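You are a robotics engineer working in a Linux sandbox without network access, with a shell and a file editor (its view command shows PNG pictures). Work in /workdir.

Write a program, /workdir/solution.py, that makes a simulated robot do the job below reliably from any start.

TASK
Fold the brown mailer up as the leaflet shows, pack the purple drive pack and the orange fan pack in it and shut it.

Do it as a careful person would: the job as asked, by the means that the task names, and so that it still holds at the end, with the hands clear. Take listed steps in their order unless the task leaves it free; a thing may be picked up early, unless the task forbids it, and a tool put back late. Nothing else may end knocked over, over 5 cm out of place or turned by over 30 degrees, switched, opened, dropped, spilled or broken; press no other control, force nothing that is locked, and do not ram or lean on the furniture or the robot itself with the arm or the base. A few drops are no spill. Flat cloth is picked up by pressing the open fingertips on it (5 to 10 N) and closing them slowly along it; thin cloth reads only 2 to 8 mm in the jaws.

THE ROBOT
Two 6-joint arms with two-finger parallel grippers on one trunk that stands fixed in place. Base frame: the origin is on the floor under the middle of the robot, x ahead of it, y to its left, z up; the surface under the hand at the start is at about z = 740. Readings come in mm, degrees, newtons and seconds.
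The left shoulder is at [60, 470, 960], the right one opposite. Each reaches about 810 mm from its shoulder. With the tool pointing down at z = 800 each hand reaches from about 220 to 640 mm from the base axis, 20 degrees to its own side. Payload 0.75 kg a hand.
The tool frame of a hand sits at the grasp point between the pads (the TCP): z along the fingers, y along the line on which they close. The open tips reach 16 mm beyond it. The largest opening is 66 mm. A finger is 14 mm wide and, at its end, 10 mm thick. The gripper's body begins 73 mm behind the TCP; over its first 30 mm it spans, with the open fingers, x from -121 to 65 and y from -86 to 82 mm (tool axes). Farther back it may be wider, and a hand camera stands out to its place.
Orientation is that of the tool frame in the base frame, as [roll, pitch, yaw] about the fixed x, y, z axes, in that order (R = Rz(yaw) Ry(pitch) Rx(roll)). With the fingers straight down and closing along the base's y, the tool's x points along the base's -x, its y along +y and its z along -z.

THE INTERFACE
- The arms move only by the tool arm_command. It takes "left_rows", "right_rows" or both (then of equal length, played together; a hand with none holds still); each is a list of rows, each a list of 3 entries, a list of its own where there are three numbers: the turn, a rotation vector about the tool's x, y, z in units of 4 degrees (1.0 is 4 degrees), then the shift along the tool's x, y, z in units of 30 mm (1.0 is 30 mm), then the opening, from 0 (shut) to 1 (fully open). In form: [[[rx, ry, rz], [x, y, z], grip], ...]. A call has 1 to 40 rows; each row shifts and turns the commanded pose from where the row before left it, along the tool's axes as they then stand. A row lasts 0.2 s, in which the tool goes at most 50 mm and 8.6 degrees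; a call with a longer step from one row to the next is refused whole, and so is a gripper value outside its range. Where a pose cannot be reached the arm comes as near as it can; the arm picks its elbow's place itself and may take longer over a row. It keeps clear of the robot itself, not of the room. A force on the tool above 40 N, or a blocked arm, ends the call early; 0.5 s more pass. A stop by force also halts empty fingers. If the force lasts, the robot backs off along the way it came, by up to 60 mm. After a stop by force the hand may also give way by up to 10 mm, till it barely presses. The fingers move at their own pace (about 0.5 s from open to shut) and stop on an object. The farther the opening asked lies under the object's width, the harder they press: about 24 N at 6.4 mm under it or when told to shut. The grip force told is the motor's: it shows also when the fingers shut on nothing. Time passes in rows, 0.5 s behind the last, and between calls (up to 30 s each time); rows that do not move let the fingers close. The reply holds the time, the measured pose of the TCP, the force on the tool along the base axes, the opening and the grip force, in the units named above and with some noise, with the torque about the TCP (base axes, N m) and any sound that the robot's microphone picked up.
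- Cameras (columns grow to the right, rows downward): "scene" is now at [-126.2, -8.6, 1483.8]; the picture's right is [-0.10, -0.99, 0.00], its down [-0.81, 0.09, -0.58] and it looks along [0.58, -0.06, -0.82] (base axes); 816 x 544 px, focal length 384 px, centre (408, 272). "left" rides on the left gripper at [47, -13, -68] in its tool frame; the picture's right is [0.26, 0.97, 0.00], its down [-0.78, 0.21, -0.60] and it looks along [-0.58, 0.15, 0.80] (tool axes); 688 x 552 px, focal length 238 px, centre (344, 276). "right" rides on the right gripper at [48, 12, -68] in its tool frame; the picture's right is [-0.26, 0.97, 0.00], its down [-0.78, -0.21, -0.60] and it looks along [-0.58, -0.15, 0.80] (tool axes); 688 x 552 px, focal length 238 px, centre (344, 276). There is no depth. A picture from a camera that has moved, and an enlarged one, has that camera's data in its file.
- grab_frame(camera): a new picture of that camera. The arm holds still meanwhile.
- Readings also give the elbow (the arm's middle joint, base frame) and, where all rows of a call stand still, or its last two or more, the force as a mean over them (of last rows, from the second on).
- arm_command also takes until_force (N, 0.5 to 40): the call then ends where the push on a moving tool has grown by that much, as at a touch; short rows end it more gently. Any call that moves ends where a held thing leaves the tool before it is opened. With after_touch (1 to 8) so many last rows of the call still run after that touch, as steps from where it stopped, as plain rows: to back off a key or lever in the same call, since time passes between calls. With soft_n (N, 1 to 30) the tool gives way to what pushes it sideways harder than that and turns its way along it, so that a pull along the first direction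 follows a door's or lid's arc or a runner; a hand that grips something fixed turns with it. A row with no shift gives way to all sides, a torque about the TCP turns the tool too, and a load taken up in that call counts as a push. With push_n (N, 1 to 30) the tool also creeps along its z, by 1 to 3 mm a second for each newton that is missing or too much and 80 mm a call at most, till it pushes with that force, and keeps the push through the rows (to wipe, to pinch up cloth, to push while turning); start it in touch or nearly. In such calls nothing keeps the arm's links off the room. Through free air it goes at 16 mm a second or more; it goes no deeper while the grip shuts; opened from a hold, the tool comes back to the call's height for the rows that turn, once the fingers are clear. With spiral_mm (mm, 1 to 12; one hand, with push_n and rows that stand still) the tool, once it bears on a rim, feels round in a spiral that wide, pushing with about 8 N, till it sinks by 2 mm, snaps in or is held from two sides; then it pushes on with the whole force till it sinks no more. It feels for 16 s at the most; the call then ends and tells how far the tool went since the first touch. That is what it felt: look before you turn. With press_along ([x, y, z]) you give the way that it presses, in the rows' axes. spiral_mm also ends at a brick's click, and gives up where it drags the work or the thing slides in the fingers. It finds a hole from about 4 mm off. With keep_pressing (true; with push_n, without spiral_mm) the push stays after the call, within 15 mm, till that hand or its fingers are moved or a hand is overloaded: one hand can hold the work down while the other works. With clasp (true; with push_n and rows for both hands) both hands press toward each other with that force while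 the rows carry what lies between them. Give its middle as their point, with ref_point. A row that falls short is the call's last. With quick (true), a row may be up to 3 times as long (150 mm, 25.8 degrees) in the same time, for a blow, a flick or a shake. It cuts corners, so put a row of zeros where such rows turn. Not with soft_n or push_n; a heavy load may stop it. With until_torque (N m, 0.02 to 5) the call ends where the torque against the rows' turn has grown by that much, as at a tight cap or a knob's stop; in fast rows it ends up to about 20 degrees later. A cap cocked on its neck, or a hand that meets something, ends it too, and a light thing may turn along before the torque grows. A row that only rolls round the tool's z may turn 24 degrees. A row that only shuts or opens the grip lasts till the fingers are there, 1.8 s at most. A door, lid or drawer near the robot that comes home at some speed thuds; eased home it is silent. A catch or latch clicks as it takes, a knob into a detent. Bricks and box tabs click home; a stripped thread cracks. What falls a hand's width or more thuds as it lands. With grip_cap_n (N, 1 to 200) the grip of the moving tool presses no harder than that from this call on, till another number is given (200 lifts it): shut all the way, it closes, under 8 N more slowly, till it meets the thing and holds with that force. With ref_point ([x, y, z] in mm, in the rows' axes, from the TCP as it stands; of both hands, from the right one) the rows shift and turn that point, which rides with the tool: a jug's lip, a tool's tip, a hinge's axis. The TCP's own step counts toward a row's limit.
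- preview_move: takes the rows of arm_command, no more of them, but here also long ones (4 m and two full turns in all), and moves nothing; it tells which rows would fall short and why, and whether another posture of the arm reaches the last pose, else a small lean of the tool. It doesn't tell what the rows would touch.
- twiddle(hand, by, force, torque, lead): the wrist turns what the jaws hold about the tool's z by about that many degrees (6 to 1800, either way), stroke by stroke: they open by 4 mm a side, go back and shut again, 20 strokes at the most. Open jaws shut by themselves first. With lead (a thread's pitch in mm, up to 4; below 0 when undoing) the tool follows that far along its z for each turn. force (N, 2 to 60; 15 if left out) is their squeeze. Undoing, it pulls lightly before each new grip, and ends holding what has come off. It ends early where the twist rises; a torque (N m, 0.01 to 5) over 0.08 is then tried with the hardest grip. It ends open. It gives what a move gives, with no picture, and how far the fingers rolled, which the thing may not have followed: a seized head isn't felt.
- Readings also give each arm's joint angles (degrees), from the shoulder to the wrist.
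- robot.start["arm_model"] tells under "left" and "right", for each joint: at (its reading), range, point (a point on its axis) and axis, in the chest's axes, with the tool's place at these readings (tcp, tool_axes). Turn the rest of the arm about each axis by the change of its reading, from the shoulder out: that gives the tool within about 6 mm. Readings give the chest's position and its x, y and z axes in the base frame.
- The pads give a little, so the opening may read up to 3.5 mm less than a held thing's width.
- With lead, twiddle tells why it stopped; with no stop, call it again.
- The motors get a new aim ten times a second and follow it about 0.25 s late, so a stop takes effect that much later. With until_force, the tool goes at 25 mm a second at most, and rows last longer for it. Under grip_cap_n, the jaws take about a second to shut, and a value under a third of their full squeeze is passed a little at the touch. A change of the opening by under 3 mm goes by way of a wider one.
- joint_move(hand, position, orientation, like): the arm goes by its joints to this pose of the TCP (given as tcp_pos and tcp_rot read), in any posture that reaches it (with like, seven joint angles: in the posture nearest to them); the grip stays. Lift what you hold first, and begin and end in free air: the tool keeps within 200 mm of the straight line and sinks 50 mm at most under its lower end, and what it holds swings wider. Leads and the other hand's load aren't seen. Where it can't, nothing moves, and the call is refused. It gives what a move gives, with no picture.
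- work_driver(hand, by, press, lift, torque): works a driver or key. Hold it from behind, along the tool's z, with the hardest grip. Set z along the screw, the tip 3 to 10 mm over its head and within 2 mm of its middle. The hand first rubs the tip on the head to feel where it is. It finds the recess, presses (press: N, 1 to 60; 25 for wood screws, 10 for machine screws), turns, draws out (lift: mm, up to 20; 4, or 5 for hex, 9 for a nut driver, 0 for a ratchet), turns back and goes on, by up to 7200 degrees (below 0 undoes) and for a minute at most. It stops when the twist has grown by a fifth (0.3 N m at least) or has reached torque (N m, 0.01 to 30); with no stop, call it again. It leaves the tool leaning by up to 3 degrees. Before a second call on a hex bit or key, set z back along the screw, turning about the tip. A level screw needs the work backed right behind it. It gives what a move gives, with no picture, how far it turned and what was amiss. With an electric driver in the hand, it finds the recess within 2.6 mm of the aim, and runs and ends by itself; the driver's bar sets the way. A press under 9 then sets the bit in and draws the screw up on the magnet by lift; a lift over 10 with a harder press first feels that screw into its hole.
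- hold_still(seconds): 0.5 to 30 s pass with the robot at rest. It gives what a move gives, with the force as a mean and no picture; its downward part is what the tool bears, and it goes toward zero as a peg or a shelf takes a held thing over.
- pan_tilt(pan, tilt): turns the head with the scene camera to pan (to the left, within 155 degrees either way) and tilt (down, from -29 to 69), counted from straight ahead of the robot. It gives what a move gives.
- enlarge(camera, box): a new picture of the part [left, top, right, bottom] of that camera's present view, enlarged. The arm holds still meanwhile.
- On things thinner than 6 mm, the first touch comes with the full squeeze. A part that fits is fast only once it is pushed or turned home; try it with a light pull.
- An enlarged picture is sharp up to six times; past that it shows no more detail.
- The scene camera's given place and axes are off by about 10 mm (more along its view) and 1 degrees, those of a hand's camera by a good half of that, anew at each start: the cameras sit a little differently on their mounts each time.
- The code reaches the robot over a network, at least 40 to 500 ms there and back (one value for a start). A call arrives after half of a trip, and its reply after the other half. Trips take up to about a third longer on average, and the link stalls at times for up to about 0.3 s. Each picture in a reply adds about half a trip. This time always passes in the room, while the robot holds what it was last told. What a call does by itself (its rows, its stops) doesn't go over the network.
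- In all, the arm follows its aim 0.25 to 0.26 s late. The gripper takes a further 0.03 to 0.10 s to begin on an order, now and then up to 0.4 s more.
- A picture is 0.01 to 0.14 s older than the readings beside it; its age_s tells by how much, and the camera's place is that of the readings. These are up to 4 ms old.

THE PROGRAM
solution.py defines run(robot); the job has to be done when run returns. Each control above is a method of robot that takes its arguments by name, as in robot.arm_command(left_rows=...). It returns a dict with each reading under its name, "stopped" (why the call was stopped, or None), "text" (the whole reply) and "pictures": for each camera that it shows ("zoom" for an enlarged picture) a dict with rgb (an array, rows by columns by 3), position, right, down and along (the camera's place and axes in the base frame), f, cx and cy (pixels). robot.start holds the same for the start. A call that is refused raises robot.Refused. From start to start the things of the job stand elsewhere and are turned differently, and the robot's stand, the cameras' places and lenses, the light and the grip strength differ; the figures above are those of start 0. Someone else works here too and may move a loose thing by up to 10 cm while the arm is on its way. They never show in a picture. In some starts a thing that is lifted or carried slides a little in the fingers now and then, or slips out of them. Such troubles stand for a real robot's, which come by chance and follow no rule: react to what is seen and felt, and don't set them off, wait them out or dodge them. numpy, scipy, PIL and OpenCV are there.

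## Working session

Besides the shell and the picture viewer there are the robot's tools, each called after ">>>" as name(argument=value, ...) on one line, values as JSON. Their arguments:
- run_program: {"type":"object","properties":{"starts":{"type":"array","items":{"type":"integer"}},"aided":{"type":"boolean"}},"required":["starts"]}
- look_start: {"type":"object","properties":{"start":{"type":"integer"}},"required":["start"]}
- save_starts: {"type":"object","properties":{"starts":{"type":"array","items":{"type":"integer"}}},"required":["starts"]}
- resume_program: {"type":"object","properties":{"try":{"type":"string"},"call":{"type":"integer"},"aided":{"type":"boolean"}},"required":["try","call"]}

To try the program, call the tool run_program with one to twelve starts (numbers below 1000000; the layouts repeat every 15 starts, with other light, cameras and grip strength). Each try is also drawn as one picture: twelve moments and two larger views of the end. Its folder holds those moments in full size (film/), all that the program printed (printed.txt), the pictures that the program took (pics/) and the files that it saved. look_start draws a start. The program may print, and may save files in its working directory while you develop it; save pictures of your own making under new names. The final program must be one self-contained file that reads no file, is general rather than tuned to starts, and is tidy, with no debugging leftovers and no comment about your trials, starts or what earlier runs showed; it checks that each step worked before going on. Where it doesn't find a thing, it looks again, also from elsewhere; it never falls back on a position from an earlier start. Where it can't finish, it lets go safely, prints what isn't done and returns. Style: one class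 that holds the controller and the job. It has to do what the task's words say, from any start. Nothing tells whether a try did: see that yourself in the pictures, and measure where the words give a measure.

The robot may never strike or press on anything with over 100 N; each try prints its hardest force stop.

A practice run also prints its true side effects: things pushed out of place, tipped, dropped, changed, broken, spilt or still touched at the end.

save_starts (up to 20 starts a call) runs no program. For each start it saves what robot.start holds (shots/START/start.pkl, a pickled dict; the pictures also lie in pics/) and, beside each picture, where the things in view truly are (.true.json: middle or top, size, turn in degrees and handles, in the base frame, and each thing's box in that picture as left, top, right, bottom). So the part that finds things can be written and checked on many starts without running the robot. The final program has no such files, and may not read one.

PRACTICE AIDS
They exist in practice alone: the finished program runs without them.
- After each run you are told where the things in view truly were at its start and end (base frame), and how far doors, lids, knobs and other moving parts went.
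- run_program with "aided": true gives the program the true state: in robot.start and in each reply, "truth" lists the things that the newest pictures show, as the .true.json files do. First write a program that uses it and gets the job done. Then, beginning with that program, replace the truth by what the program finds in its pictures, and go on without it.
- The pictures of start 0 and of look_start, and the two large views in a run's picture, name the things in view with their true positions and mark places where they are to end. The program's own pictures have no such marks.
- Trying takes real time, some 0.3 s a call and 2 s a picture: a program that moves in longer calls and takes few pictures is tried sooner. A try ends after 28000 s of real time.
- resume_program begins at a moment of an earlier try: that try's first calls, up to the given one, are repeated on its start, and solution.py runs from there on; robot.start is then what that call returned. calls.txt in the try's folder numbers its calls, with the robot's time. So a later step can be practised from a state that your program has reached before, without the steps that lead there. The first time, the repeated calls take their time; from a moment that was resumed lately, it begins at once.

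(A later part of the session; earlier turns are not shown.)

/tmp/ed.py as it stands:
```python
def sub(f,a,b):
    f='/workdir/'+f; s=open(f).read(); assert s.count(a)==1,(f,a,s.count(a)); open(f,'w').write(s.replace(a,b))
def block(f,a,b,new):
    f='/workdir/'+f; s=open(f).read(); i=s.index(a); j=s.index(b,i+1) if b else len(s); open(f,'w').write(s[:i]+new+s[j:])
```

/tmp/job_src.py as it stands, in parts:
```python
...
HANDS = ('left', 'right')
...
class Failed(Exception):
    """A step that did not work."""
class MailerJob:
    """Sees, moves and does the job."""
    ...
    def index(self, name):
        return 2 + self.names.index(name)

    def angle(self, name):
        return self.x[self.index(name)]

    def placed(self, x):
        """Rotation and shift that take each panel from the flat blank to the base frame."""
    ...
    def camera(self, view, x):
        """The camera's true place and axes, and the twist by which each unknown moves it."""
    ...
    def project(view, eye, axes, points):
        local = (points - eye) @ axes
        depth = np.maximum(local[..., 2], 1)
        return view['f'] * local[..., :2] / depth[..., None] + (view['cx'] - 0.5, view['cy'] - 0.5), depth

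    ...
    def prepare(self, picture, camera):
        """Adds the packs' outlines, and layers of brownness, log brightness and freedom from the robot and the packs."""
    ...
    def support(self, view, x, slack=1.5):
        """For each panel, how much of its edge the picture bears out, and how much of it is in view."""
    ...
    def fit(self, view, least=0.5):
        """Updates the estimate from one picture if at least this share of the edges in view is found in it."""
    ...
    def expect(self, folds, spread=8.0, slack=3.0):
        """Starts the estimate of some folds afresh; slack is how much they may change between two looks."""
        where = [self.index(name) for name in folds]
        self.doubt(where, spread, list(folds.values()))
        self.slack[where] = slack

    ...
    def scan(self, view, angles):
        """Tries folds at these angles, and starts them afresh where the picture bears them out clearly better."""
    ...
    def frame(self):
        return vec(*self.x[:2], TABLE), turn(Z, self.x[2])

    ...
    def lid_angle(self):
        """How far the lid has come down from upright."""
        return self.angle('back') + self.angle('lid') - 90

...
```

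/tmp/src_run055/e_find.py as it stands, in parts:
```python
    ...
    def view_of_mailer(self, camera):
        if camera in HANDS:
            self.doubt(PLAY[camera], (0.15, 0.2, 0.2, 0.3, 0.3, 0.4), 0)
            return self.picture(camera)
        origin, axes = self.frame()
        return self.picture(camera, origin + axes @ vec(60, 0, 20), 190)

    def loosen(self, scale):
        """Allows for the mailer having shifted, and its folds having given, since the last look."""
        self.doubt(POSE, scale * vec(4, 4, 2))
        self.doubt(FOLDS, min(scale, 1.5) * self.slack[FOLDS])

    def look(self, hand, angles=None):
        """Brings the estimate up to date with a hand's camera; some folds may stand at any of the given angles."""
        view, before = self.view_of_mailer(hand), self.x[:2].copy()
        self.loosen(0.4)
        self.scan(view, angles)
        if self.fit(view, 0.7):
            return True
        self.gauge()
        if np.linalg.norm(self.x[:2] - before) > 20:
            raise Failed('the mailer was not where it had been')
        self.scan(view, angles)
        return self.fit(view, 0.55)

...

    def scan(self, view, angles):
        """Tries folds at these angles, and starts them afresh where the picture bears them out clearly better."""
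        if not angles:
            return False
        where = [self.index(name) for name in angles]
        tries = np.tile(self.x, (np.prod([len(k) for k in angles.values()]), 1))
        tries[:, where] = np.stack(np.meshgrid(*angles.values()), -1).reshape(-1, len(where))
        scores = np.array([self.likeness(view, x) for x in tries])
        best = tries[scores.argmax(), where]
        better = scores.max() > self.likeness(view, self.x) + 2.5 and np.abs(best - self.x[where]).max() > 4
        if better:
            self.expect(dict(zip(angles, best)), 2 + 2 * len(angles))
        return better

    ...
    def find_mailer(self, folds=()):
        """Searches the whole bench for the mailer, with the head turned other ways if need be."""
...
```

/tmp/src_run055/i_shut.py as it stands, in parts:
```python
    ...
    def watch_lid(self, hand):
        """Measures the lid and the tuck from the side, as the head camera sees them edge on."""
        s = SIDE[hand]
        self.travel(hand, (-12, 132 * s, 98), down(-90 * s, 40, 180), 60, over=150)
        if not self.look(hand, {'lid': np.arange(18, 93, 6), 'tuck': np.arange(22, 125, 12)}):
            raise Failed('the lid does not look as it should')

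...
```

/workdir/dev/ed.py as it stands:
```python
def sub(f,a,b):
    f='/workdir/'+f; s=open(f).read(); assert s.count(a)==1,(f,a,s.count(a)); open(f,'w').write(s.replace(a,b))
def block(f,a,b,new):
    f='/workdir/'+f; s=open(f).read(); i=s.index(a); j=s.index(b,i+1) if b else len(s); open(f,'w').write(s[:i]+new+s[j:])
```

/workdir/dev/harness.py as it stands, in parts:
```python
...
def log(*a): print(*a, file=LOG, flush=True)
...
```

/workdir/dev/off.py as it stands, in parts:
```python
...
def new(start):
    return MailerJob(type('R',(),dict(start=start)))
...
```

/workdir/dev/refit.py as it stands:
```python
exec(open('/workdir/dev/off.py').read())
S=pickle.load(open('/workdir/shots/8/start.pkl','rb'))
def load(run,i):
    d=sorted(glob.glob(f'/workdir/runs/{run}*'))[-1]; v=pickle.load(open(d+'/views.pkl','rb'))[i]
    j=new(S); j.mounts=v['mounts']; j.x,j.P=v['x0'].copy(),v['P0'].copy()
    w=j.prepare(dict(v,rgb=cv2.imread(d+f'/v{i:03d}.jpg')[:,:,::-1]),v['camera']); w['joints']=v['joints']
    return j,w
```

View /tmp/m.png

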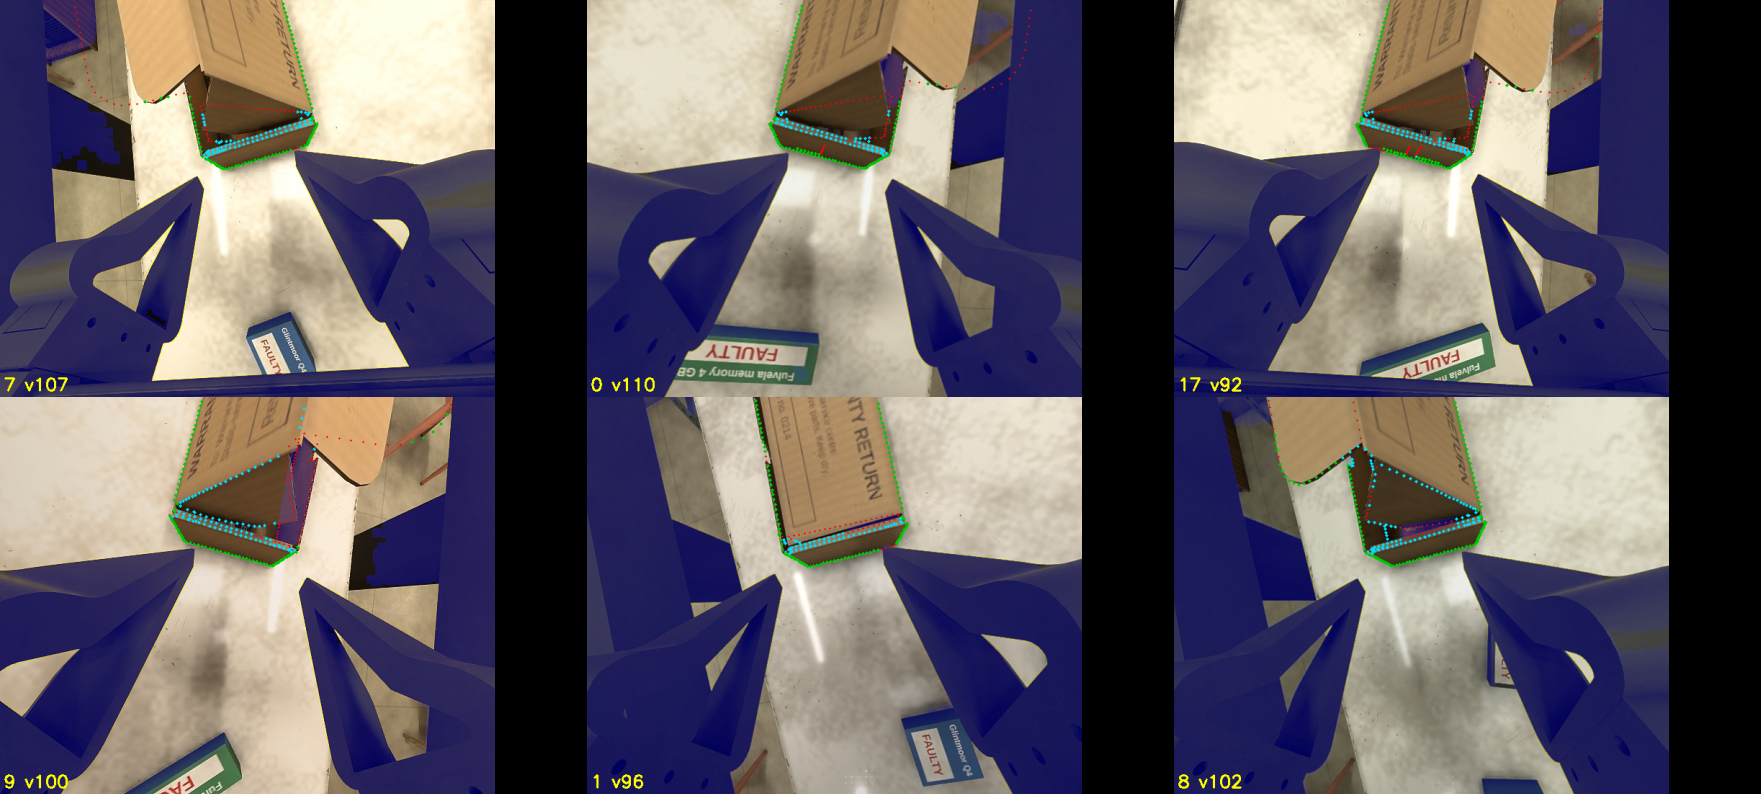

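```bash
cd /workdir; cat > /tmp/wl2.py <<'E'
exec(open('/workdir/dev/refit.py').read())
import multiprocessing as mp
W=float(sys.argv[1]); 
def likeness(self, view, x):
    found, seen = self.support(view, x, 2.0).sum(1)
    e=found-.5*seen
    return e+W*(L0(self,view,x)-e) if W else e
L0=MailerJob.likeness; MailerJob.likeness=likeness
def one(a):
    st,n=a
    d=f'/workdir/runs/055_start{st}'; VS=pickle.load(open(d+'/views.pkl','rb'))
    L=open(d+'/log.txt').read().split('\n'); k=[i for i,l in enumerate(L) if 'watch lid' in l][n]; i=int(L[k-1].split()[1][1:])
    v=VS[i]; out=f"{st:2d} true {v['A']['lid']:.0f}/{v['A']['tuck']:.0f}:"
    for prior in ((36,67),(90,90)):
        j=new(S); j.mounts=v['mounts']; j.x,j.P=v['x0'].copy(),v['P0'].copy(); j.white=v['white']
        w=j.prepare(dict(v,rgb=cv2.imread(d+f'/v{i:03d}.jpg')[:,:,::-1]),v['camera']); w['joints']=v['joints']
        j.expect(dict(lid=prior[0],tuck=prior[1]),5)
        ok=j.fit(w,.7); a=(j.angle('lid'),j.angle('tuck'))
        sc=j.scan(w,{'lid': np.arange(18, 93, 4), 'tuck': np.arange(22, 125, 12)})
        b=(j.angle('lid'),j.angle('tuck'))
        if sc or not ok: ok2=j.fit(w,.7)
        else: ok2=ok
        out+=f"   fit{int(ok)} {a[0]:.0f}/{a[1]:.0f}"+(f" scan {b[0]:.0f}/{b[1]:.0f} fit{int(ok2)} {j.angle('lid'):.0f}/{j.angle('tuck'):.0f}" if sc or not ok else '')+f" ={j.lid_angle():.0f} |"
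    return out
with mp.Pool(2) as p:
    for r in p.imap(one,[(s,n) for n in (0,1) for s in (0,1,5,7,8,9,10,12,17,18,26,29)]): print(r)
E
export OMP_NUM_THREADS=1 OPENBLAS_NUM_THREADS=1; time python3 /tmp/wl2.py 0
```

```text
 0 true 36/71:   fit1 36/70 =38 |   fit1 88/90 scan 34/82 fit1 35/75 =37 |
 1 true 38/69:   fit1 40/68 =41 |   fit1 90/90 scan 38/70 fit1 40/68 =41 |
 5 true 37/71:   fit1 38/69 =40 |   fit1 88/90 scan 38/70 fit1 38/70 =40 |
 7 true 38/71:   fit1 40/70 =41 |   fit1 88/90 scan 38/70 fit1 39/71 =41 |
 8 true 35/68:   fit1 35/67 =37 |   fit1 84/90 scan 34/70 fit1 35/68 =37 |
 9 true 38/68:   fit1 40/67 =41 |   fit1 93/90 scan 38/70 fit1 40/67 =41 |
10 true 38/69:   fit1 39/67 =41 |   fit1 90/90 scan 38/70 fit1 39/68 =41 |
12 true 37/71:   fit1 38/70 =39 |   fit1 87/90 scan 38/70 fit1 38/71 =39 |
17 true 36/70:   fit1 37/70 =38 |   fit1 87/90 scan 38/70 fit1 36/71 =38 |
18 true 38/71:   fit1 40/69 =41 |   fit1 83/90 scan 38/70 fit1 40/70 =41 |
26 true 35/71:   fit1 36/69 =38 |   fit1 88/90 scan 38/70 fit1 36/70 =38 |
29 true 37/72:   fit1 37/71 =39 |   fit1 89/90 scan 38/70 fit1 37/71 =39 |
 0 true 91/89:   fit1 35/65 scan 90/58 fit1 90/58 =92 |   fit1 88/90 =90 |
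 1 true 91/89:   fit0 36/67 scan 82/70 fit1 89/70 =90 |   fit1 89/90 scan 82/70 fit1 88/70 =90 |
 5 true 91/89:   fit1 38/66 scan 90/70 fit1 89/70 =91 |   fit1 89/90 =90 |
 7 true 91/89:   fit0 36/67 scan 90/58 fit1 91/58 =92 |   fit1 89/90 =90 |
 8 true 91/89:   fit1 41/67 scan 90/58 fit1 90/58 =92 |   fit1 89/90 =90 |
 9 true 91/89:   fit1 34/64 scan 90/58 fit1 91/58 =92 |   fit1 89/90 scan 90/58 fit1 91/58 =92 |
10 true 91/89:   fit1 37/66 scan 90/70 fit1 89/70 =91 |   fit1 89/90 =90 |
12 true 91/89:   fit1 36/65 scan 90/58 fit1 90/61 =92 |   fit1 89/90 scan 90/58 fit1 91/58 =92 |
17 true 91/89:   fit1 34/65 scan 50/106 fit1 53/104 =55 |   fit1 89/90 =90 |
18 true 91/88:   fit1 43/67 scan 90/58 fit1 91/60 =93 |   fit1 89/90 scan 90/58 fit1 91/60 =92 |
26 true 91/89:   fit0 36/67 scan 90/58 fit1 90/58 =91 |   fit1 88/90 scan 90/58 fit1 90/58 =92 |
29 true 91/88:   fit1 41/67 scan 90/58 fit1 90/58 =92 |   fit1 88/90 =90 |
real	1m3.935s
user	1m58.963s
sys	0m0.764s
```

```bash
cd /workdir; python3 - <<'E'
import sys; sys.path.insert(0,'dev')
from ed import *
block('src/e_find.py',"    def look(self, hand, angles=None):","    def scan(self, view, angles):",'''    def match(self, view, angles, least=0.7):
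        """Fits the estimate to a picture, in which some folds may stand at any of the given angles."""
        fitted = self.fit(view, least)
        return self.fit(view, least) if self.scan(view, angles) else fitted

    def look(self, hand, angles=None):
        """Brings the estimate up to date with a hand's camera."""
        view, before = self.view_of_mailer(hand), self.x[:2].copy()
        self.loosen(0.4)
        if self.match(view, angles):
            return True
        self.gauge()
        if np.linalg.norm(self.x[:2] - before) > 20:
            raise Failed('the mailer was not where it had been')
        return self.match(view, angles, 0.55)

    def gauge(self, goals=None):
        """Brings the estimate up to date with the head camera; folds may stand anywhere on the way to their goals."""
        angles = {name: np.arange(min(low, 0), high + 11, 7 * len(goals) - 3) for name, (low, high) in (goals or {}).items()}
        before = self.x.copy(), self.P.copy()
        with suppress(Failed):
            for scale in (1, 4, None):
                if scale is None:
                    self.find_mailer(angles)
                view = self.view_of_mailer('scene')
                self.loosen(scale or 1)
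                if self.match(view, angles, 0.6 if scale is None else 0.7):
                    return
        self.x, self.P = before
        raise Failed('the mailer does not look as it should')

    def likeness(self, view, x):
        """How well a picture bears out the model's edges and, seen from the head, that the model covers what is brown."""
        found, seen = self.support(view, x, 2.0).sum(1)
        if view['camera'] in HANDS:
            return found - 0.5 * seen
        eye, axes = self.camera(view, x)[:2]
        brown, free = view['layers'][::4, ::4, 0], view['layers'][::4, ::4, 2]
        shape = np.zeros(brown.shape, np.uint8)
        for R, t, (_, _, outline) in zip(*self.placed(x), self.panels.values()):
            pixels = self.project(view, eye, axes, np.c_[outline, np.ones(len(outline))] @ R.T + t)[0]
            cv2.fillPoly(shape, [np.int32(np.rint(np.clip(pixels, -4000, 4000) / 4))], 1)
        pixel = 4 * np.linalg.norm(self.frame()[0] - eye) / view['f']
        return found - 0.5 * seen + (np.clip((brown - 0.17) / 0.1, -1, 1) * free)[shape > 0].sum() * pixel ** 2 / 150

''')
sub('src/i_shut.py',"np.arange(18, 93, 6)","np.arange(18, 93, 4)")
E
cat > /tmp/wl3.py <<'E'
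exec(open('/workdir/dev/refit.py').read())
import multiprocessing as mp,re
def one(a):
    st,hand=a
    d=f'/workdir/runs/055_start{st}'; VS=pickle.load(open(d+'/views.pkl','rb'))
    L=open(d+'/log.txt').read().split('\n'); k=[i for i,l in enumerate(L) if l.startswith(f'== fold_side_{hand} ')][0]
    ids=[int(l.split()[1][1:]) for l in L[k:] if re.match(r'#\d+ v\d+ '+hand,l)]
    walls=[f'{hand} {n}' for n in ('outer','top','inner')]
    i=next(i for i in ids if VS[i]['x0'][2+new(S).names.index(walls[0])]>10)
    v=VS[i]; out=f"{st:2d} {hand} true {[round(v['A'].get(n,-1)) for n in walls]} was {v['x'][[new(S).index(n) for n in walls]]}"
    j=new(S); j.mounts=v['mounts']; j.x,j.P=v['x0'].copy(),v['P0'].copy(); j.white=v['white']
    w=j.prepare(dict(v,rgb=cv2.imread(d+f'/v{i:03d}.jpg')[:,:,::-1]),v['camera']); w['joints']=v['joints']
    j.expect(dict(zip(walls, (27, 7, 32))), 6)
    ok=j.match(w,dict(zip(walls, ((0, 27), (0, 7), (0, 16, 32)))))
    return out+f" now {ok} {j.x[[j.index(n) for n in walls]]}"
with mp.Pool(2) as p:
    for r in p.imap(one,[(s,n) for s in (0,1,5,7,8,9,10,12,17,18,26,29) for n in HANDS]): print(r)
E
export OMP_NUM_THREADS=1 OPENBLAS_NUM_THREADS=1; python3 /tmp/wl3.py
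```

```text
 0 left true [27, 1, 34] was [28.7  5.  29.7] now True [28.6  5.1 29.7]
 0 right true [43, 6, 34] was [27.4  7.3 32.3] now True [27.4  7.3 32.3]
 1 left true [26, 5, 31] was [29.   5.9 30.4] now True [29.1  6.1 30.5]
 1 right true [26, 3, 34] was [27.1  6.2 31.1] now True [27.1  6.2 31.1]
 5 left true [27, 1, 36] was [28.7  5.8 30.5] now True [28.8  5.7 30.4]
 5 right true [44, 11, 29] was [26.8  7.2 32. ] now True [26.9  7.1 32. ]
 7 left true [27, 1, 35] was [29.9 -2.4 -2.3] now True [29.1  5.7 30.2]
 7 right true [25, 1, 37] was [26.   6.5 31.6] now True [26.1  6.4 31.4]
 8 left true [28, 1, 36] was [29.5  6.  30.6] now True [29.6  5.9 30.4]
 8 right true [42, 1, 39] was [32.4  2.7  2.4] now True [24.5  7.2 32.5]
 9 left true [27, 12, 27] was [27.9  7.  31.8] now True [28.   6.9 31.8]
 9 right true [25, 1, 40] was [27.2  7.2 32.1] now True [27.2  7.2 32.2]
10 left true [26, 3, 35] was [33.3  3.4  3.1] now True [26.9  6.1 31. ]
10 right true [24, 13, 26] was [27.1  6.1 31. ] now True [27.   6.1 31.1]
12 left true [25, 6, 35] was [27.   7.3 32.1] now True [27.   7.3 32.1]
12 right true [24, 7, 34] was [25.9  7.7 32.7] now True [26.   7.7 32.6]
17 left true [26, 9, 31] was [27.8  6.6 31.5] now True [27.8  6.7 31.6]
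17 right true [43, 11, 28] was [27.1  6.1 30.9] now True [27.3  5.9 30.7]
18 left true [27, 1, 36] was [28.7  6.5 31.1] now True [28.8  6.6 31.2]
18 right true [43, 6, 34] was [25.   7.6 32.7] now True [25.2  7.5 32.5]
26 left true [26, 1, 36] was [28.   5.9 30.6] now True [28.   5.8 30.5]
26 right true [25, 8, 30] was [27.1  6.5 31.3] now True [27.   6.6 31.4]
29 left true [26, 4, 34] was [29.7 11.1  3.8] now True [28.4  6.6 31.2]
29 right true [42, 1, 38] was [26.6  6.5 31.6] now True [26.7  6.4 31.4]
```

```bash
cd /workdir; awk '/== fold_side_left /,/== fold_side_left\+/' runs/055_start1/log.txt | tail -36 | cut -c1-150; echo; awk '/== fold_side_left /,/== fold_side_left\+/' runs/055_start12/log.txt | tail -31 | head -24 | cut -c1-150; echo;  awk '/== fold_side_right /,/== fold_side_right\+/' runs/055_start7/log.txt | tail -30 | head -22 | cut -c1-150
```

```text
#215 l[ 0 95 61] e[ 0.1  1.9 -1. ] F[-1  3  7] w0.2 | base[-1 -1  1] 1 Lbe=90 Lo=78 Lt=73 Li=32
#216 l[ 0 92 58] e[ 0.1 -3.6  1.4] F[ 3  0 20] w0.2 H[ 0 -2 -2][ 0 -3 14] | base[-1 -1  1] 1 Lfe=91 Lbe=114 Lo=85 Lt=88 Li=8
#217 l[ 0 92 58] e[ 0.2 -1.5  1.7] F[ 1 -2 21] w0.2 | base[-1 -1  1] 1 Lfe=88 Lbe=108 Lo=83 Lt=84 Li=15
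#219 l[ 0 92 58] e[-0.2 -0.5  2.1] F[-1  1  4] w0.2 | base[-1 -1  1] 1 Lbe=105 Lt=76 Li=26
#220 l[ 0 90 67] e[-1.2  0.2 -2.7] F[ 1  0 -1] w0.2 | base[-1 -1  1] 1 Lbe=93 Lo=75 Lt=58 Li=39
#221 l[  0 119  65] e[ 0.1  1.  -1.4] F[ 2 -2  0] w65.9 | base[-1 -1  1] 1 Lfe=85 Lo=56 Lt=63 Li=44
#222 l[  0 117  45] e[-0.1 -1.4  0.5] F[0 0 1] w65.8 | base[-1 -1  1] 1 Lt=66 Li=47 Rw=0
#223 l[  0 104  47] e[1.9 0.4 1.2] F[ 0 -1  1] w52.3 | base[-1 -1  1] 1 Lfe=95 Lbe=101 Lo=61
#224 l[ 0 84 50] e[0.6 0.8 0.8] F[-3  3  0] w45.5 | base[-1 -1  1] 1 Lfe=87 Lbe=110 Lo=76 Lt=62
#225 l[ 0 82 39] e[ 1.  -0.5  3.2] F[1 0 2] w32.9 | base[-1 -1  1] 1 Lfe=89 Lbe=91 Lo=87 Li=63
#226 l[ 0 87 30] e[ 1.2 -0.9  2.6] F[-1 -1  1] w22.5 | base[-1  0  1] 1 Lo=89 Lt=79 Li=74
#227 l[ 0 86 22] e[ 1.3 -0.9  2.1] F[-1  1 -1] w27.3 | base[-1  0  1] 1 Lbe=89
#228 l[ 0 87 18] e[ 1.5 -2.   2.3] F[ 1 -3  0] w26.3 | base[-1  0  1] 1 Li=79
#229 l[ 0 94 18] e[-0.2 -0.9 -0.5] F[ 1 -3  0] w20.5 | base[-1  0  1] 1 Li=94
#230 l[ 0 94 18] e[-0.4 -1.1 -0.5] F[ 2 -4  0] w5.4 H[-1 -1 -2][ 0 1 12] | base[-2  1  1] 1 Lt=71 Li=109
#231 l[ 0 94 18] e[-0.5 -1.  -0.4] F[ 1 -3  1] w6.3 | base[-2  1  1] 1
#232 l[ 0 94 12] e[-0.3 -0.8  1.4] F[-1  2 12] w6.3 | base[-2  1  1] 1 Lt=78 Li=103
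#233 l[ 0 94 12] e[-0.3 -0.9  1.4] F[-1 -1  7] w6.2 | base[-2  1  1] 1
#234 l[ 0 94 12] e[ 0.3 -1.2  1.2] F[ 1 -2  0] w21.9 | 
#235 l[  0  94 100] e[ 1.3  0.6 -1.3] F[ 2 -3  0] w21.9 | base[-2  1  2] 1 tilt1
#236 l[ 0 95 90] e[0.6 0.2 1.5] F[-2  4  0] w0.0 | 
#237 l[ 0 95 64] e[-0.4  1.   0.2] F[-1  2 -1] w0.0 | 
#238 l[ 0 95 61] e[-2.5  0.2 -2. ] F[-2  2 14] w0.0 | base[-2  1  1] 1 Lbe=91
#239 l[ 0 92 58] e[-2.   2.3  0.7] F[-6 12 24] w0.0 | base[-2  1  1] 1 Lfe=92 Lt=82 Li=98
#240 l[ 0 92 58] e[-2.1  2.3  1.1] F[-3  4 24] w0.0 | base[-2  1  1] 1 Lt=84 Li=95
#242 l[ 0 92 58] e[ 1.1 -1.2  2.4] F[ 1 -1  2] w0.0 | base[-2  0  1] 1
#243 l[ 0 90 67] e[-0.7  0.4 -1.3] F[-1  2 -2] w0.0 | base[-2  1  2] 1 tilt1 Lfe=89
   !! Failed: 243 the left tab did not click home
#244 l[-2 90 92] e[-0.3  0.1 -1.2] F[ 0  0 -1] w0.0 | base[-2  1  2] 1 tilt1
#245 l[ -9  90 172] e[ 0.9  1.8 -0.8] F[1 0 0] w0.0 | base[-2  1  2] 1 tilt2
#246 r[ 74 -67 107] e[ 0.3  1.3 -1.6] F[1 1 0] w1.5 | base[-1  4  5] 1 tilt3 lid=-12
#247 r[ 74 -67 107] e[-0.8 -0.4 -3.5] F[-3 -1  0] w41.1 | base[-1  4  1] 1 lid=-18
#248 r[ 75 -87 112] e[-1.3 -0.1 -5.9] F[ 0  0 -1] w41.1 | base[-1  4  1] 1
#249 r[  78 -167  112] e[-0.1  0.7 -3.2] F[-1  0  0] w41.1 | 
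#256 v48 scene 0.85/398 pose[361.2 -23.3  -2.6] d[-0.4  3.   0.1] | base[0 1 1] 1 | EST Lfe=82 Lbe=95 Lt=88 Li=91
== fold_side_left+ call 256 t=778

#222 l[  0 119  65] e[-0.1 -0.1 -0.7] F[ 1 -1  0] w66.1 | base[-3 -2  1] -0 Lfe=84 Lo=58 Lt=61 Li=45
#223 l[  0 117  45] e[ 0.4 -1.6  1.5] F[-1 -1  1] w66.1 | base[-3 -2  1] -0 Lo=56 Lt=64 Li=48
#224 l[  0 104  47] e[ 0.7 -0.3  1.5] F[-1  0  1] w51.7 | base[-3 -2  1] -0 Lfe=96 Lbe=102 Lo=62
#225 l[ 0 84 50] e[-0.4  0.7 -0.2] F[0 1 0] w45.9 | base[-4 -2  1] -0 Lfe=87 Lbe=96 Lo=79 Lt=60
#226 l[ 0 82 39] e[ 1.2 -0.8  2.6] F[ 0 -1  2] w33.1 | base[-4 -2  1] -0 Lfe=89 Lbe=100 Lo=89 Lt=53 Li=69
#227 l[ 0 87 30] e[-0.5 -1.3  2.4] F[0 1 0] w22.3 | base[-3 -3  1] -0 Lbe=89 Lt=78 Li=71
#228 l[ 0 86 22] e[-0.1  0.1  1.5] F[-1  1  0] w27.6 | base[-4 -3  1] -0 Li=75
#229 l[ 0 87 18] e[-1.1 -0.3  0.5] F[-1  2 -1] w26.6 | base[-4 -3  1] -0 Li=80
#230 l[ 0 94 18] e[-0.8 -0.2 -1.2] F[-1  0 -1] w20.1 | base[-4 -2  1] -0 Li=94
#231 l[ 0 94 18] e[-0.8 -0.4 -0.9] F[-1  1  1] w5.7 | base[-4 -2  1] -0 Lt=71 Li=109
#232 l[ 0 94 18] e[-0.8 -0.4 -0.9] F[ 2 -3  0] w6.4 | base[-4 -2  1] -0
#233 l[ 0 94 12] e[-0.4 -0.   2.4] F[ 1 -1 16] w6.0 | base[-4 -2  1] -0 Lt=79 Li=102
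#234 l[ 0 94 12] e[-0.5 -0.2  2.4] F[ 1 -1  2] w6.0 | base[-4 -2  1] -0
#235 l[ 0 94 12] e[-0.4 -0.2  2.3] F[ 1 -3  0] w22.5 | 
#236 l[  0  94 100] e[-0.3 -0.3  0.3] F[ 0  1 -1] w22.5 | base[-4 -2  2] -0 tilt1
#237 l[ 0 95 90] e[-0.4 -0.8  1.6] F[ 1 -1  0] w0.0 | 
#238 l[ 0 95 64] e[-0.4  0.9  0.4] F[ 0  1 -1] w0.0 | 
#239 l[ 0 95 61] e[-2.3  0.5 -2.1] F[0 0 8] w0.0 | base[-4 -2  1] -0
#240 l[ 0 92 58] e[-2.1  2.7  0.2] F[-1  7 22] w0.0 | base[-4 -2  1] -0 Lbe=91 Lt=82 Li=97
#241 l[ 0 92 58] e[-2.   2.6  0.4] F[ 0  3 22] w0.0 | base[-4 -2  1] -0 Lt=84 Li=95
#243 l[ 0 92 58] e[ 0.  -0.9  2. ] F[ 2 -2  2] w0.0 | base[-4 -2  2] -0 tilt1
#244 l[ 0 90 67] e[-0.2  0.5 -0.1] F[ 2 -3 -1] w0.0 | 
   !! Failed: 244 the left tab did not click home
#245 l[-2 90 92] e[-1.2 -1.1 -0.8] F[0 0 0] w0.0 | 

#281 r[   0 -150   32] e[-0.6  2.4  1.9] F[-1 -1  0] w0.0 | base[2 6 1] -0 Ro=46 Rt=4 Ri=48
#282 r[   0 -128   43] e[0.3 2.5 0.7] F[-1 -1 -1] w0.0 | base[2 6 1] -0 Ro=67 Ri=38
#283 r[   0 -112   48] e[-0.1  2.3  1. ] F[ 0 -1 -1] w0.0 | base[2 6 1] -0 Rfe=89 Ro=85 Rt=1
#284 r[   0 -110   60] e[-0.7  3.3  0.9] F[ 1  1 -1] w0.0 | base[2 6 1] -0 Ro=88
#285 r[   0 -106   71] e[-0.7  3.2  0.7] F[2 2 0] w0.0 | base[2 6 1] -0 Ro=85
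#286 r[  0 -99  71] e[-1.   3.2  2.9] F[ 0 -2  1] w0.0 | base[2 6 1] -0 Ro=89 Ri=41
#288 r[  0 -96  66] e[-0.5  4.3  4.6] F[1 1 2] w0.0 | base[2 6 1] -0 Rt=7 Ri=57
#289 r[  0 -95  62] e[-0.4  2.3  2.2] F[ 0 -1  2] w0.0 | base[2 6 1] -0 Ro=86 Rt=11 Ri=81
#290 r[  0 -95  61] e[-0.3  1.2  1.6] F[ 3  2 13] w0.0 | base[2 6 1] -0 Rt=15 Ri=94
#291 r[  0 -92  58] e[-0.4  6.6 -1.3] F[ 7  5 14] w0.0 | base[2 6 1] -0 Rbe=89 Ro=89 Rt=96 Ri=49
#292 r[  0 -92  58] e[-1.1  5.8 -1. ] F[ 4  6 15] w0.0 | base[1 5 1] -0 Ri=39
#294 r[  0 -92  58] e[-1.5  2.   1.7] F[0 1 4] w0.0 | base[1 5 1] -0 Ro=86 Rt=77 Ri=42
#295 r[  0 -90  67] e[ 0.2  0.5 -0.3] F[ 0  0 -1] w0.0 | base[1 5 1] -0 Rfe=84 Ro=58 Rt=61 Ri=46
#296 r[   0 -119   65] e[-0.3  1.9 -1.5] F[ 1  1 -1] w65.6 | base[1 4 1] -0 Ro=44 Rt=56 Ri=51
#297 r[   0 -117   45] e[-0.1  1.3  0.1] F[ 1  1 -1] w65.6 | base[1 4 1] -0 Ro=36
#298 r[   0 -104   47] e[ 0.7 -3.3  3.2] F[ -3 -11  10] w61.5 H[ 1 2 -1][1 4 9] | base[2 6 1] -0 Ro=46 Rt=18 Ri=82
#299 r[  0 -84  50] e[2.7 0.7 7.5] F[-1 -4  5] w59.2 | base[2 6 1] 1 Rfe=87 Ro=73 Rt=-7 Ri=92
#300 r[  0 -82  39] e[5.9 0.2 8.8] F[ 2 -2  7] w57.1 | base[2 6 1] 1 Rt=0 Ri=99
#301 r[  0 -87  30] e[ 4.6 -1.  11. ] F[-2 -6  7] w56.1 | base[2 6 1] 1 Ro=67 Rt=13
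#302 r[  0 -86  22] e[ 5.7  5.1 14.8] F[ 0  0 11] w55.4 | base[2 6 1] 1 F=86 Rfe=102 Ro=75 Rt=7 Ri=107
   !! Failed: 302 the right fingers are caught on the side wall
#303 r[  0 -86  22] e[-0.9 -0.2 -0.1] F[-2 -2  0] w65.8 | base[2 6 1] 1 Rfe=86 Ro=64 Rt=16 Ri=60
```

```bash
cd /workdir; awk '/== fold_side_left\+ /,/== fold_side_right/' runs/055_start1/log.txt | cut -c1-130 | awk 'NR<8 || /Lt=|Li=|click/' | cut -c1-130; echo; for s in 0 5 7 8 9 10 12 17 18 26 29; do echo "-- $s"; grep -B2 -A1 "heard: click" runs/055_start$s/log.txt | grep -E " 12\] |58\]" | cut -c1-110; done; grep -h -E "l\[ 0 94 18\].*w[3-7]\.|r\[  0 -94  18\].*w[3-7]\." runs/055_start*/log.txt | grep "i=" | sed 's/.*F\[/F[/; s/ H\[.*|/ |/; s/base[^]]*\]//' | cut -c1-70 | column -c 160
```

```text
== fold_side_left+ call 256 t=778
#259 v49 right 0.54/126 NOFIT pose[361.2 -23.3  -2.6] d[0. 0. 0.] | base[0 1 1] 1 | EST Lfe=82 Lbe=95 Lt=88 Li=91
#260 v50 scene 0.85/397 pose[361.2 -23.3  -2.6] d[ 0. -0. -0.] | base[0 1 1] 1 | EST Lfe=82 Lbe=95 Lt=90 Li=89
#260 v51 right 0.52/126 NOFIT pose[361.2 -23.3  -2.6] d[0. 0. 0.] | base[0 1 1] 1 | EST Lfe=82 Lbe=95 Lt=90 Li=89
#261 r[ 77 -68 105] e[ 0.3  1.3 -1.4] F[1 0 1] w30.2 | 
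#262 r[ 77 -68 105] e[ 0.2  0.9 -0.5] F[-1  0  1] w1.4 | base[0 2 5] -0 tilt5 lid=-12
#263 r[ 77 -68 105] e[ 0.5  0.4 -1.1] F[3 1 3] w1.4 | base[0 2 5] -0 tilt5
#267 v52 left 0.85/115 pose[361.  -23.8  -4.4] d[-0.1 -0.5 -1.8] | base[0 3 1] 1 | EST Lfe=82 Lbe=95 Lt=94 Li=85
   !! 279 heard: click
#279 l[ 0 95 61] e[-0.1 -0.3 -0.4] F[0 2 6] w0.0 | base[-1  2  1] 1 Lt=88 Li=91
#281 l[ 0 92 58] e[-0.   0.9  2.2] F[ 1  2 24] w0.0 | base[-1  2  1] 1 Lt=91 Li=88
#283 l[ 0 92 58] e[ 1.1 -0.9  2.7] F[1 0 2] w0.0 | base[-1  2  1] 1 Lt=94 Li=86
#287 v53 scene 0.84/366 pose[361.1 -23.5  -4.3] d[0.1 0.3 0.1] | base[-1  1  1] 1 | EST Li=90 Rw=-4

-- 0
#313 l[ 0 94 12] e[-1.3 -0.8 -4.1] F[ 3 -3  8] w6.3 | base[-2  5  1] 1 Lt=92 Li=88
#378 r[  0 -94  12] e[-3.1  1.1 -3.8] F[1 3 7] w6.3 H[ 0 0 -1][ 1 -2 10] | base[1 5 1] 1 Rt=91 Ri=90
-- 5
#238 l[ 0 94 12] e[-0.5 -1.4 -0.6] F[ 0 -3 11] w6.3 | base[1 0 1] -1 Lt=89 Li=91
#303 r[  0 -94  12] e[-0.5 -0.5 -3.4] F[ 0  1 10] w6.2 | base[ 2 -1  1] 0 Rt=94 Ri=87
-- 7
-- 8
#257 l[ 0 94 12] e[-2.   0.3 -6.8] F[ 8 -7 13] w6.3 | base[-2 -3  1] -0 Lt=93 Li=87
#322 r[  0 -94  12] e[-1.1 -0.9 -5.5] F[1 4 6] w6.4 | base[-3 -5  1] -1 F=87 Rt=96 Ri=84
-- 9
#241 l[ 0 94 12] e[ 1.  -0.3 -0.3] F[ 3 -3 14] w6.2 | base[2 1 1] -0 Lt=96 Li=84
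#306 r[  0 -94  12] e[-1.6  1.  -2. ] F[1 4 9] w6.0 | base[4 5 1] 0 Rt=92 Ri=89
-- 10
#233 l[ 0 94 12] e[-1.3  0.3 -2.3] F[ 3 -3 14] w6.2 | base[ 0 -5  1] -0 Lt=94 Li=86
#298 r[  0 -94  12] e[-1.1  0.3 -2.5] F[ 4  5 14] w6.4 | base[-1 -4  1] 0 Rt=93 Ri=87
-- 12
#348 r[  0 -94  12] e[-0.5  0.4  3.4] F[ 1  1 16] w6.0 | base[-3  0  1] 0 Rt=95 Ri=86
-- 17
#233 l[ 0 94 12] e[-0.   0.  -3.6] F[ 4 -5  8] w6.0 | base[-2  1  1] -0 Lt=94 Li=86
#298 r[  0 -94  12] e[-3.2  0.2 -7.7] F[ 7 10  9] w6.4 | base[-3 -1  1] 0 Rt=93 Ri=88
-- 18
#233 l[ 0 94 12] e[-0.5 -0.7  1.3] F[ 3 -3 14] w6.0 | base[-2  3  1] 1 Lt=91 Li=89
#298 r[  0 -94  12] e[0.5 0.6 2.4] F[ 1  3 18] w6.1 | base[-3  3  1] 2 Rt=96 Ri=84
-- 26
#235 l[ 0 94 12] e[ 0.7 -1.4  4.7] F[ 0 -1 16] w6.0 | base[4 0 1] 1 Lt=96 Li=84
#299 r[  0 -94  12] e[0.8 0.4 4.9] F[ 2  4 21] w6.1 | base[1 0 1] 1 Rt=94 Ri=86
-- 29
#255 l[ 0 94 12] e[0.8 0.5 1.8] F[ 1  0 13] w6.4 | base[-2  2  1] 1 Lt=96 Li=84
#320 r[  0 -94  12] e[0.1 1.7 1.7] F[ 1  2 18] w6.4 | base[-3  1  1] 1 Rt=90 Ri=90bash: column: command not found
```

```bash
cd /workdir; awk '/== pack_orange/,/== pack_purple/' runs/055_start7/log.txt | grep -v "moved" | sed 's/| EST.*//' | sed -n 5,40p | cut -c1-140; for s in 0 1 5 7 8 9 10 12 17 18 26 29; do echo -n "$s: "; awk '/== pack_orange/,/== pack_purple/' runs/055_start$s/log.txt | grep "spot scene" | sed 's/.*box//' | awk 'NR%2==0' | tail -n +2 | tr -s ' ' | tr '\n' ';'; echo; done
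```

```text
#384 r[ -78 -262    3] e[ 0.5 -0.3 -0.8] F[-1 -1  0] w64.2 | 
#385 r[ -78 -262    3] e[ 0.7  0.6 -0.6] F[0 0 1] w48.7 | 
#386 r[ -78 -262   93] e[ 1.2 -0.7  1.1] F[ 1 -1  0] w48.7 | 
#390 v68 right 0.69/229 NOFIT pose[408.6 -19.1   2.7] d[0. 0. 0.] | base[1 3 1] 0 
#391 v69 scene 0.85/299 pose[408.6 -19.    2.6] d[ 0.   0.1 -0.1] | base[1 3 1] 0 
#391 v70 right 0.69/222 pose[408.6 -19.1   2.6] d[-0.  -0.1 -0. ] | base[1 3 1] 0 
#392 r[  6 -26  16] e[ 1.3  1.1 -0.4] F[ 1  1 -1] w48.7 | 
#393 r[  6 -26   8] e[0.2 1.5 0.9] F[2 2 0] w48.7 | 
#394 r[  6 -26   8] e[0.4 0.7 0.9] F[0 0 0] w55.9 | 
#395 r[ -8 -26 107] e[-0.   1.5 -0.7] F[1 3 0] w55.9 | 
#398 v71 scene 0.86/330 pose[408.6 -19.1   2.7] d[ 0.  -0.   0.1] | base[1 3 1] 0 
#399 v72 spot scene orange [420.2 -43.3 182. ] err [ 2.2 -3.3] -1.0 box[  8.4 -21.3] z10.0 tilt0
#400 v73 spot scene orange [418.8 -43.3   3. ] err [ 0.8 -3.3] 0.0 box[  8.4 -21.3] z10.0 tilt0
#403 v74 right 0.70/149 pose[408.1 -19.    2.7] d[-0.5  0.1  0. ] | base[1 3 1] 0 
#404 r[ 9 18 11] e[ 0.5  2.3 -0.2] F[0 3 0] w15.9 | base[1 4 4] 0 tilt4 lid=-26
#405 r[  9 -22  11] e[ 1.   0.8 -1.8] F[2 1 0] w15.9 | base[  8 -15   2] 1 tilt1
#406 r[ -1   5 109] e[-2.   0.4 -2.7] F[-2  0  0] w15.9 | base[  9 -15   1] 1 lid=-24
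#409 v75 scene 0.82/338 pose[417.5 -37.9   3.9] d[  9.4 -18.9   1.2] | base[1 4 1] 0 
#410 v76 spot scene orange [429.6 -74.3   3.5] err [ 3.6 -4.3] -0.5 box[  6.3 -32.6] z10.0 tilt0
#411 v77 spot scene orange [427.2 -73.9  94.4] err [ 1.2 -3.9] 0.4 box[  6.3 -32.6] z10.0 tilt0
#414 v78 right 0.77/149 pose[417.2 -37.6   4.1] d[-0.3  0.3  0.2] | base[1 4 1] -0 
#415 r[ 7  7 11] e[-0.9  3.3 -1.8] F[3 4 1] w15.9 | base[1 4 3] -0 tilt2 lid=-27
#416 r[  7 -22  11] e[-1.9  0.7 -3.5] F[ 1  1 -1] w15.9 | base[ 5 -9  1] 1
#417 r[ -3  -7 109] e[-1.5  1.7 -4.7] F[4 3 0] w15.9 | base[ 6 -9  1] 1 lid=-24
#420 v79 scene 0.82/343 pose[423.7 -49.1   5.2] d[  6.5 -11.5   1.1] | base[1 3 1] -0 
#421 v80 spot scene orange [437.8 -92.8   6.3] err [ 5.8 -3.8] 0.3 box[  4.7 -40.4] z10.0 tilt0
#422 v81 spot scene orange [436.7 -93.1  95.6] err [ 4.7 -4.1] -0.4 box[  4.7 -40.4] z10.0 tilt0
#425 v82 right 0.82/155 pose[423.1 -49.1   5. ] d[-0.6 -0.  -0.2] | base[1 3 1] 0 
#426 r[ 9 -2 11] e[ 0.7  3.2 -0.3] F[ 0  0 -1] w15.9 | base[1 4 4] 0 tilt4
#427 r[  9 -22  11] e[-1.   0.4 -1.7] F[-3 -2  0] w15.9 | base[ 5 -3  2] 1 tilt1 lid=-26
#428 r[ -1 -16 109] e[ 0.1 -0.8 -1.5] F[3 3 1] w15.9 | base[ 6 -3  1] 1 lid=-24
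#431 v83 scene 0.80/335 pose[428.7 -55.5   6.3] d[ 5.6 -6.4  1.3] | base[1 3 1] -0 
#432 v84 spot scene orange [ 445.  -134.9   93.5] err [  8.  -34.9] -2.5 box[  3.4 -45.1] z10.0 tilt0
#433 v85 spot scene orange [ 440.3 -104.5   95.8] err [ 3.3 -4.5] -0.2 box[  3.4 -45.1] z10.0 tilt0
#436 v86 right 0.81/167 pose[428.4 -55.5   6.2] d[-0.3 -0.  -0. ] | base[1 3 1] -0 
#437 r[ 6 -7 11] e[-0.1  0.4  0. ] F[-2 -2  0] w15.9 | base[1 3 4] -0 tilt4
0: [ 2.3 -24. ] z10.0 tilt0;[ 4.2 -46.2] z10.0 tilt0;
1: [ 6.1 -23.1] z10.0 tilt0;[ 4.7 -44.1] z10.0 tilt0;[ 4. -51.5] z10.0 tilt0;
5: [ 6.6 -25.7] z10.0 tilt0;[ 7.9 -53.1] z10.0 tilt0;
7: [ 8.4 -21.3] z10.0 tilt0;[ 6.3 -32.6] z10.0 tilt0;[ 4.7 -40.4] z10.0 tilt0;[ 3.4 -45.1] z10.0 tilt0;[ 3.2 -49.1] z10.0 tilt0;
8: [ 2. -30.] z10.0 tilt0;[ -1. -49.2] z10.0 tilt0;[ -1.7 -57.1] z10.0 tilt0;
9: #340 v71 spot scene orange None ;[ 8.9 -52. ] z10.0 tilt0;
10: [ 2.1 -29.9] z10.0 tilt0;[ 4.3 -57.2] z10.0 tilt0;
12: [ 2.4 -27.8] z10.0 tilt0;[ 4.6 -51.1] z10.0 tilt0;[ 4.3 -54.3] z10.0 tilt0;
17: [ 2.5 -26.9] z10.0 tilt0;[ 3.5 -48.5] z10.0 tilt0;[ 4.5 -55.1] z10.0 tilt0;
18: [ 8.9 -21.7] z10.0 tilt0;[ 9.3 -50.1] z10.0 tilt0;
26: #333 v70 spot scene orange None ;#344 v74 spot scene orange None ;[ 6.4 -52.7] z10.0 tilt0;
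29: [ 2.4 -26.4] z10.0 tilt0;[ -0.8 -45.8] z10.0 tilt0;[ -1.4 -49.2] z10.0 tilt0;[ -2.1 -54.2] z10.0 tilt0;
```

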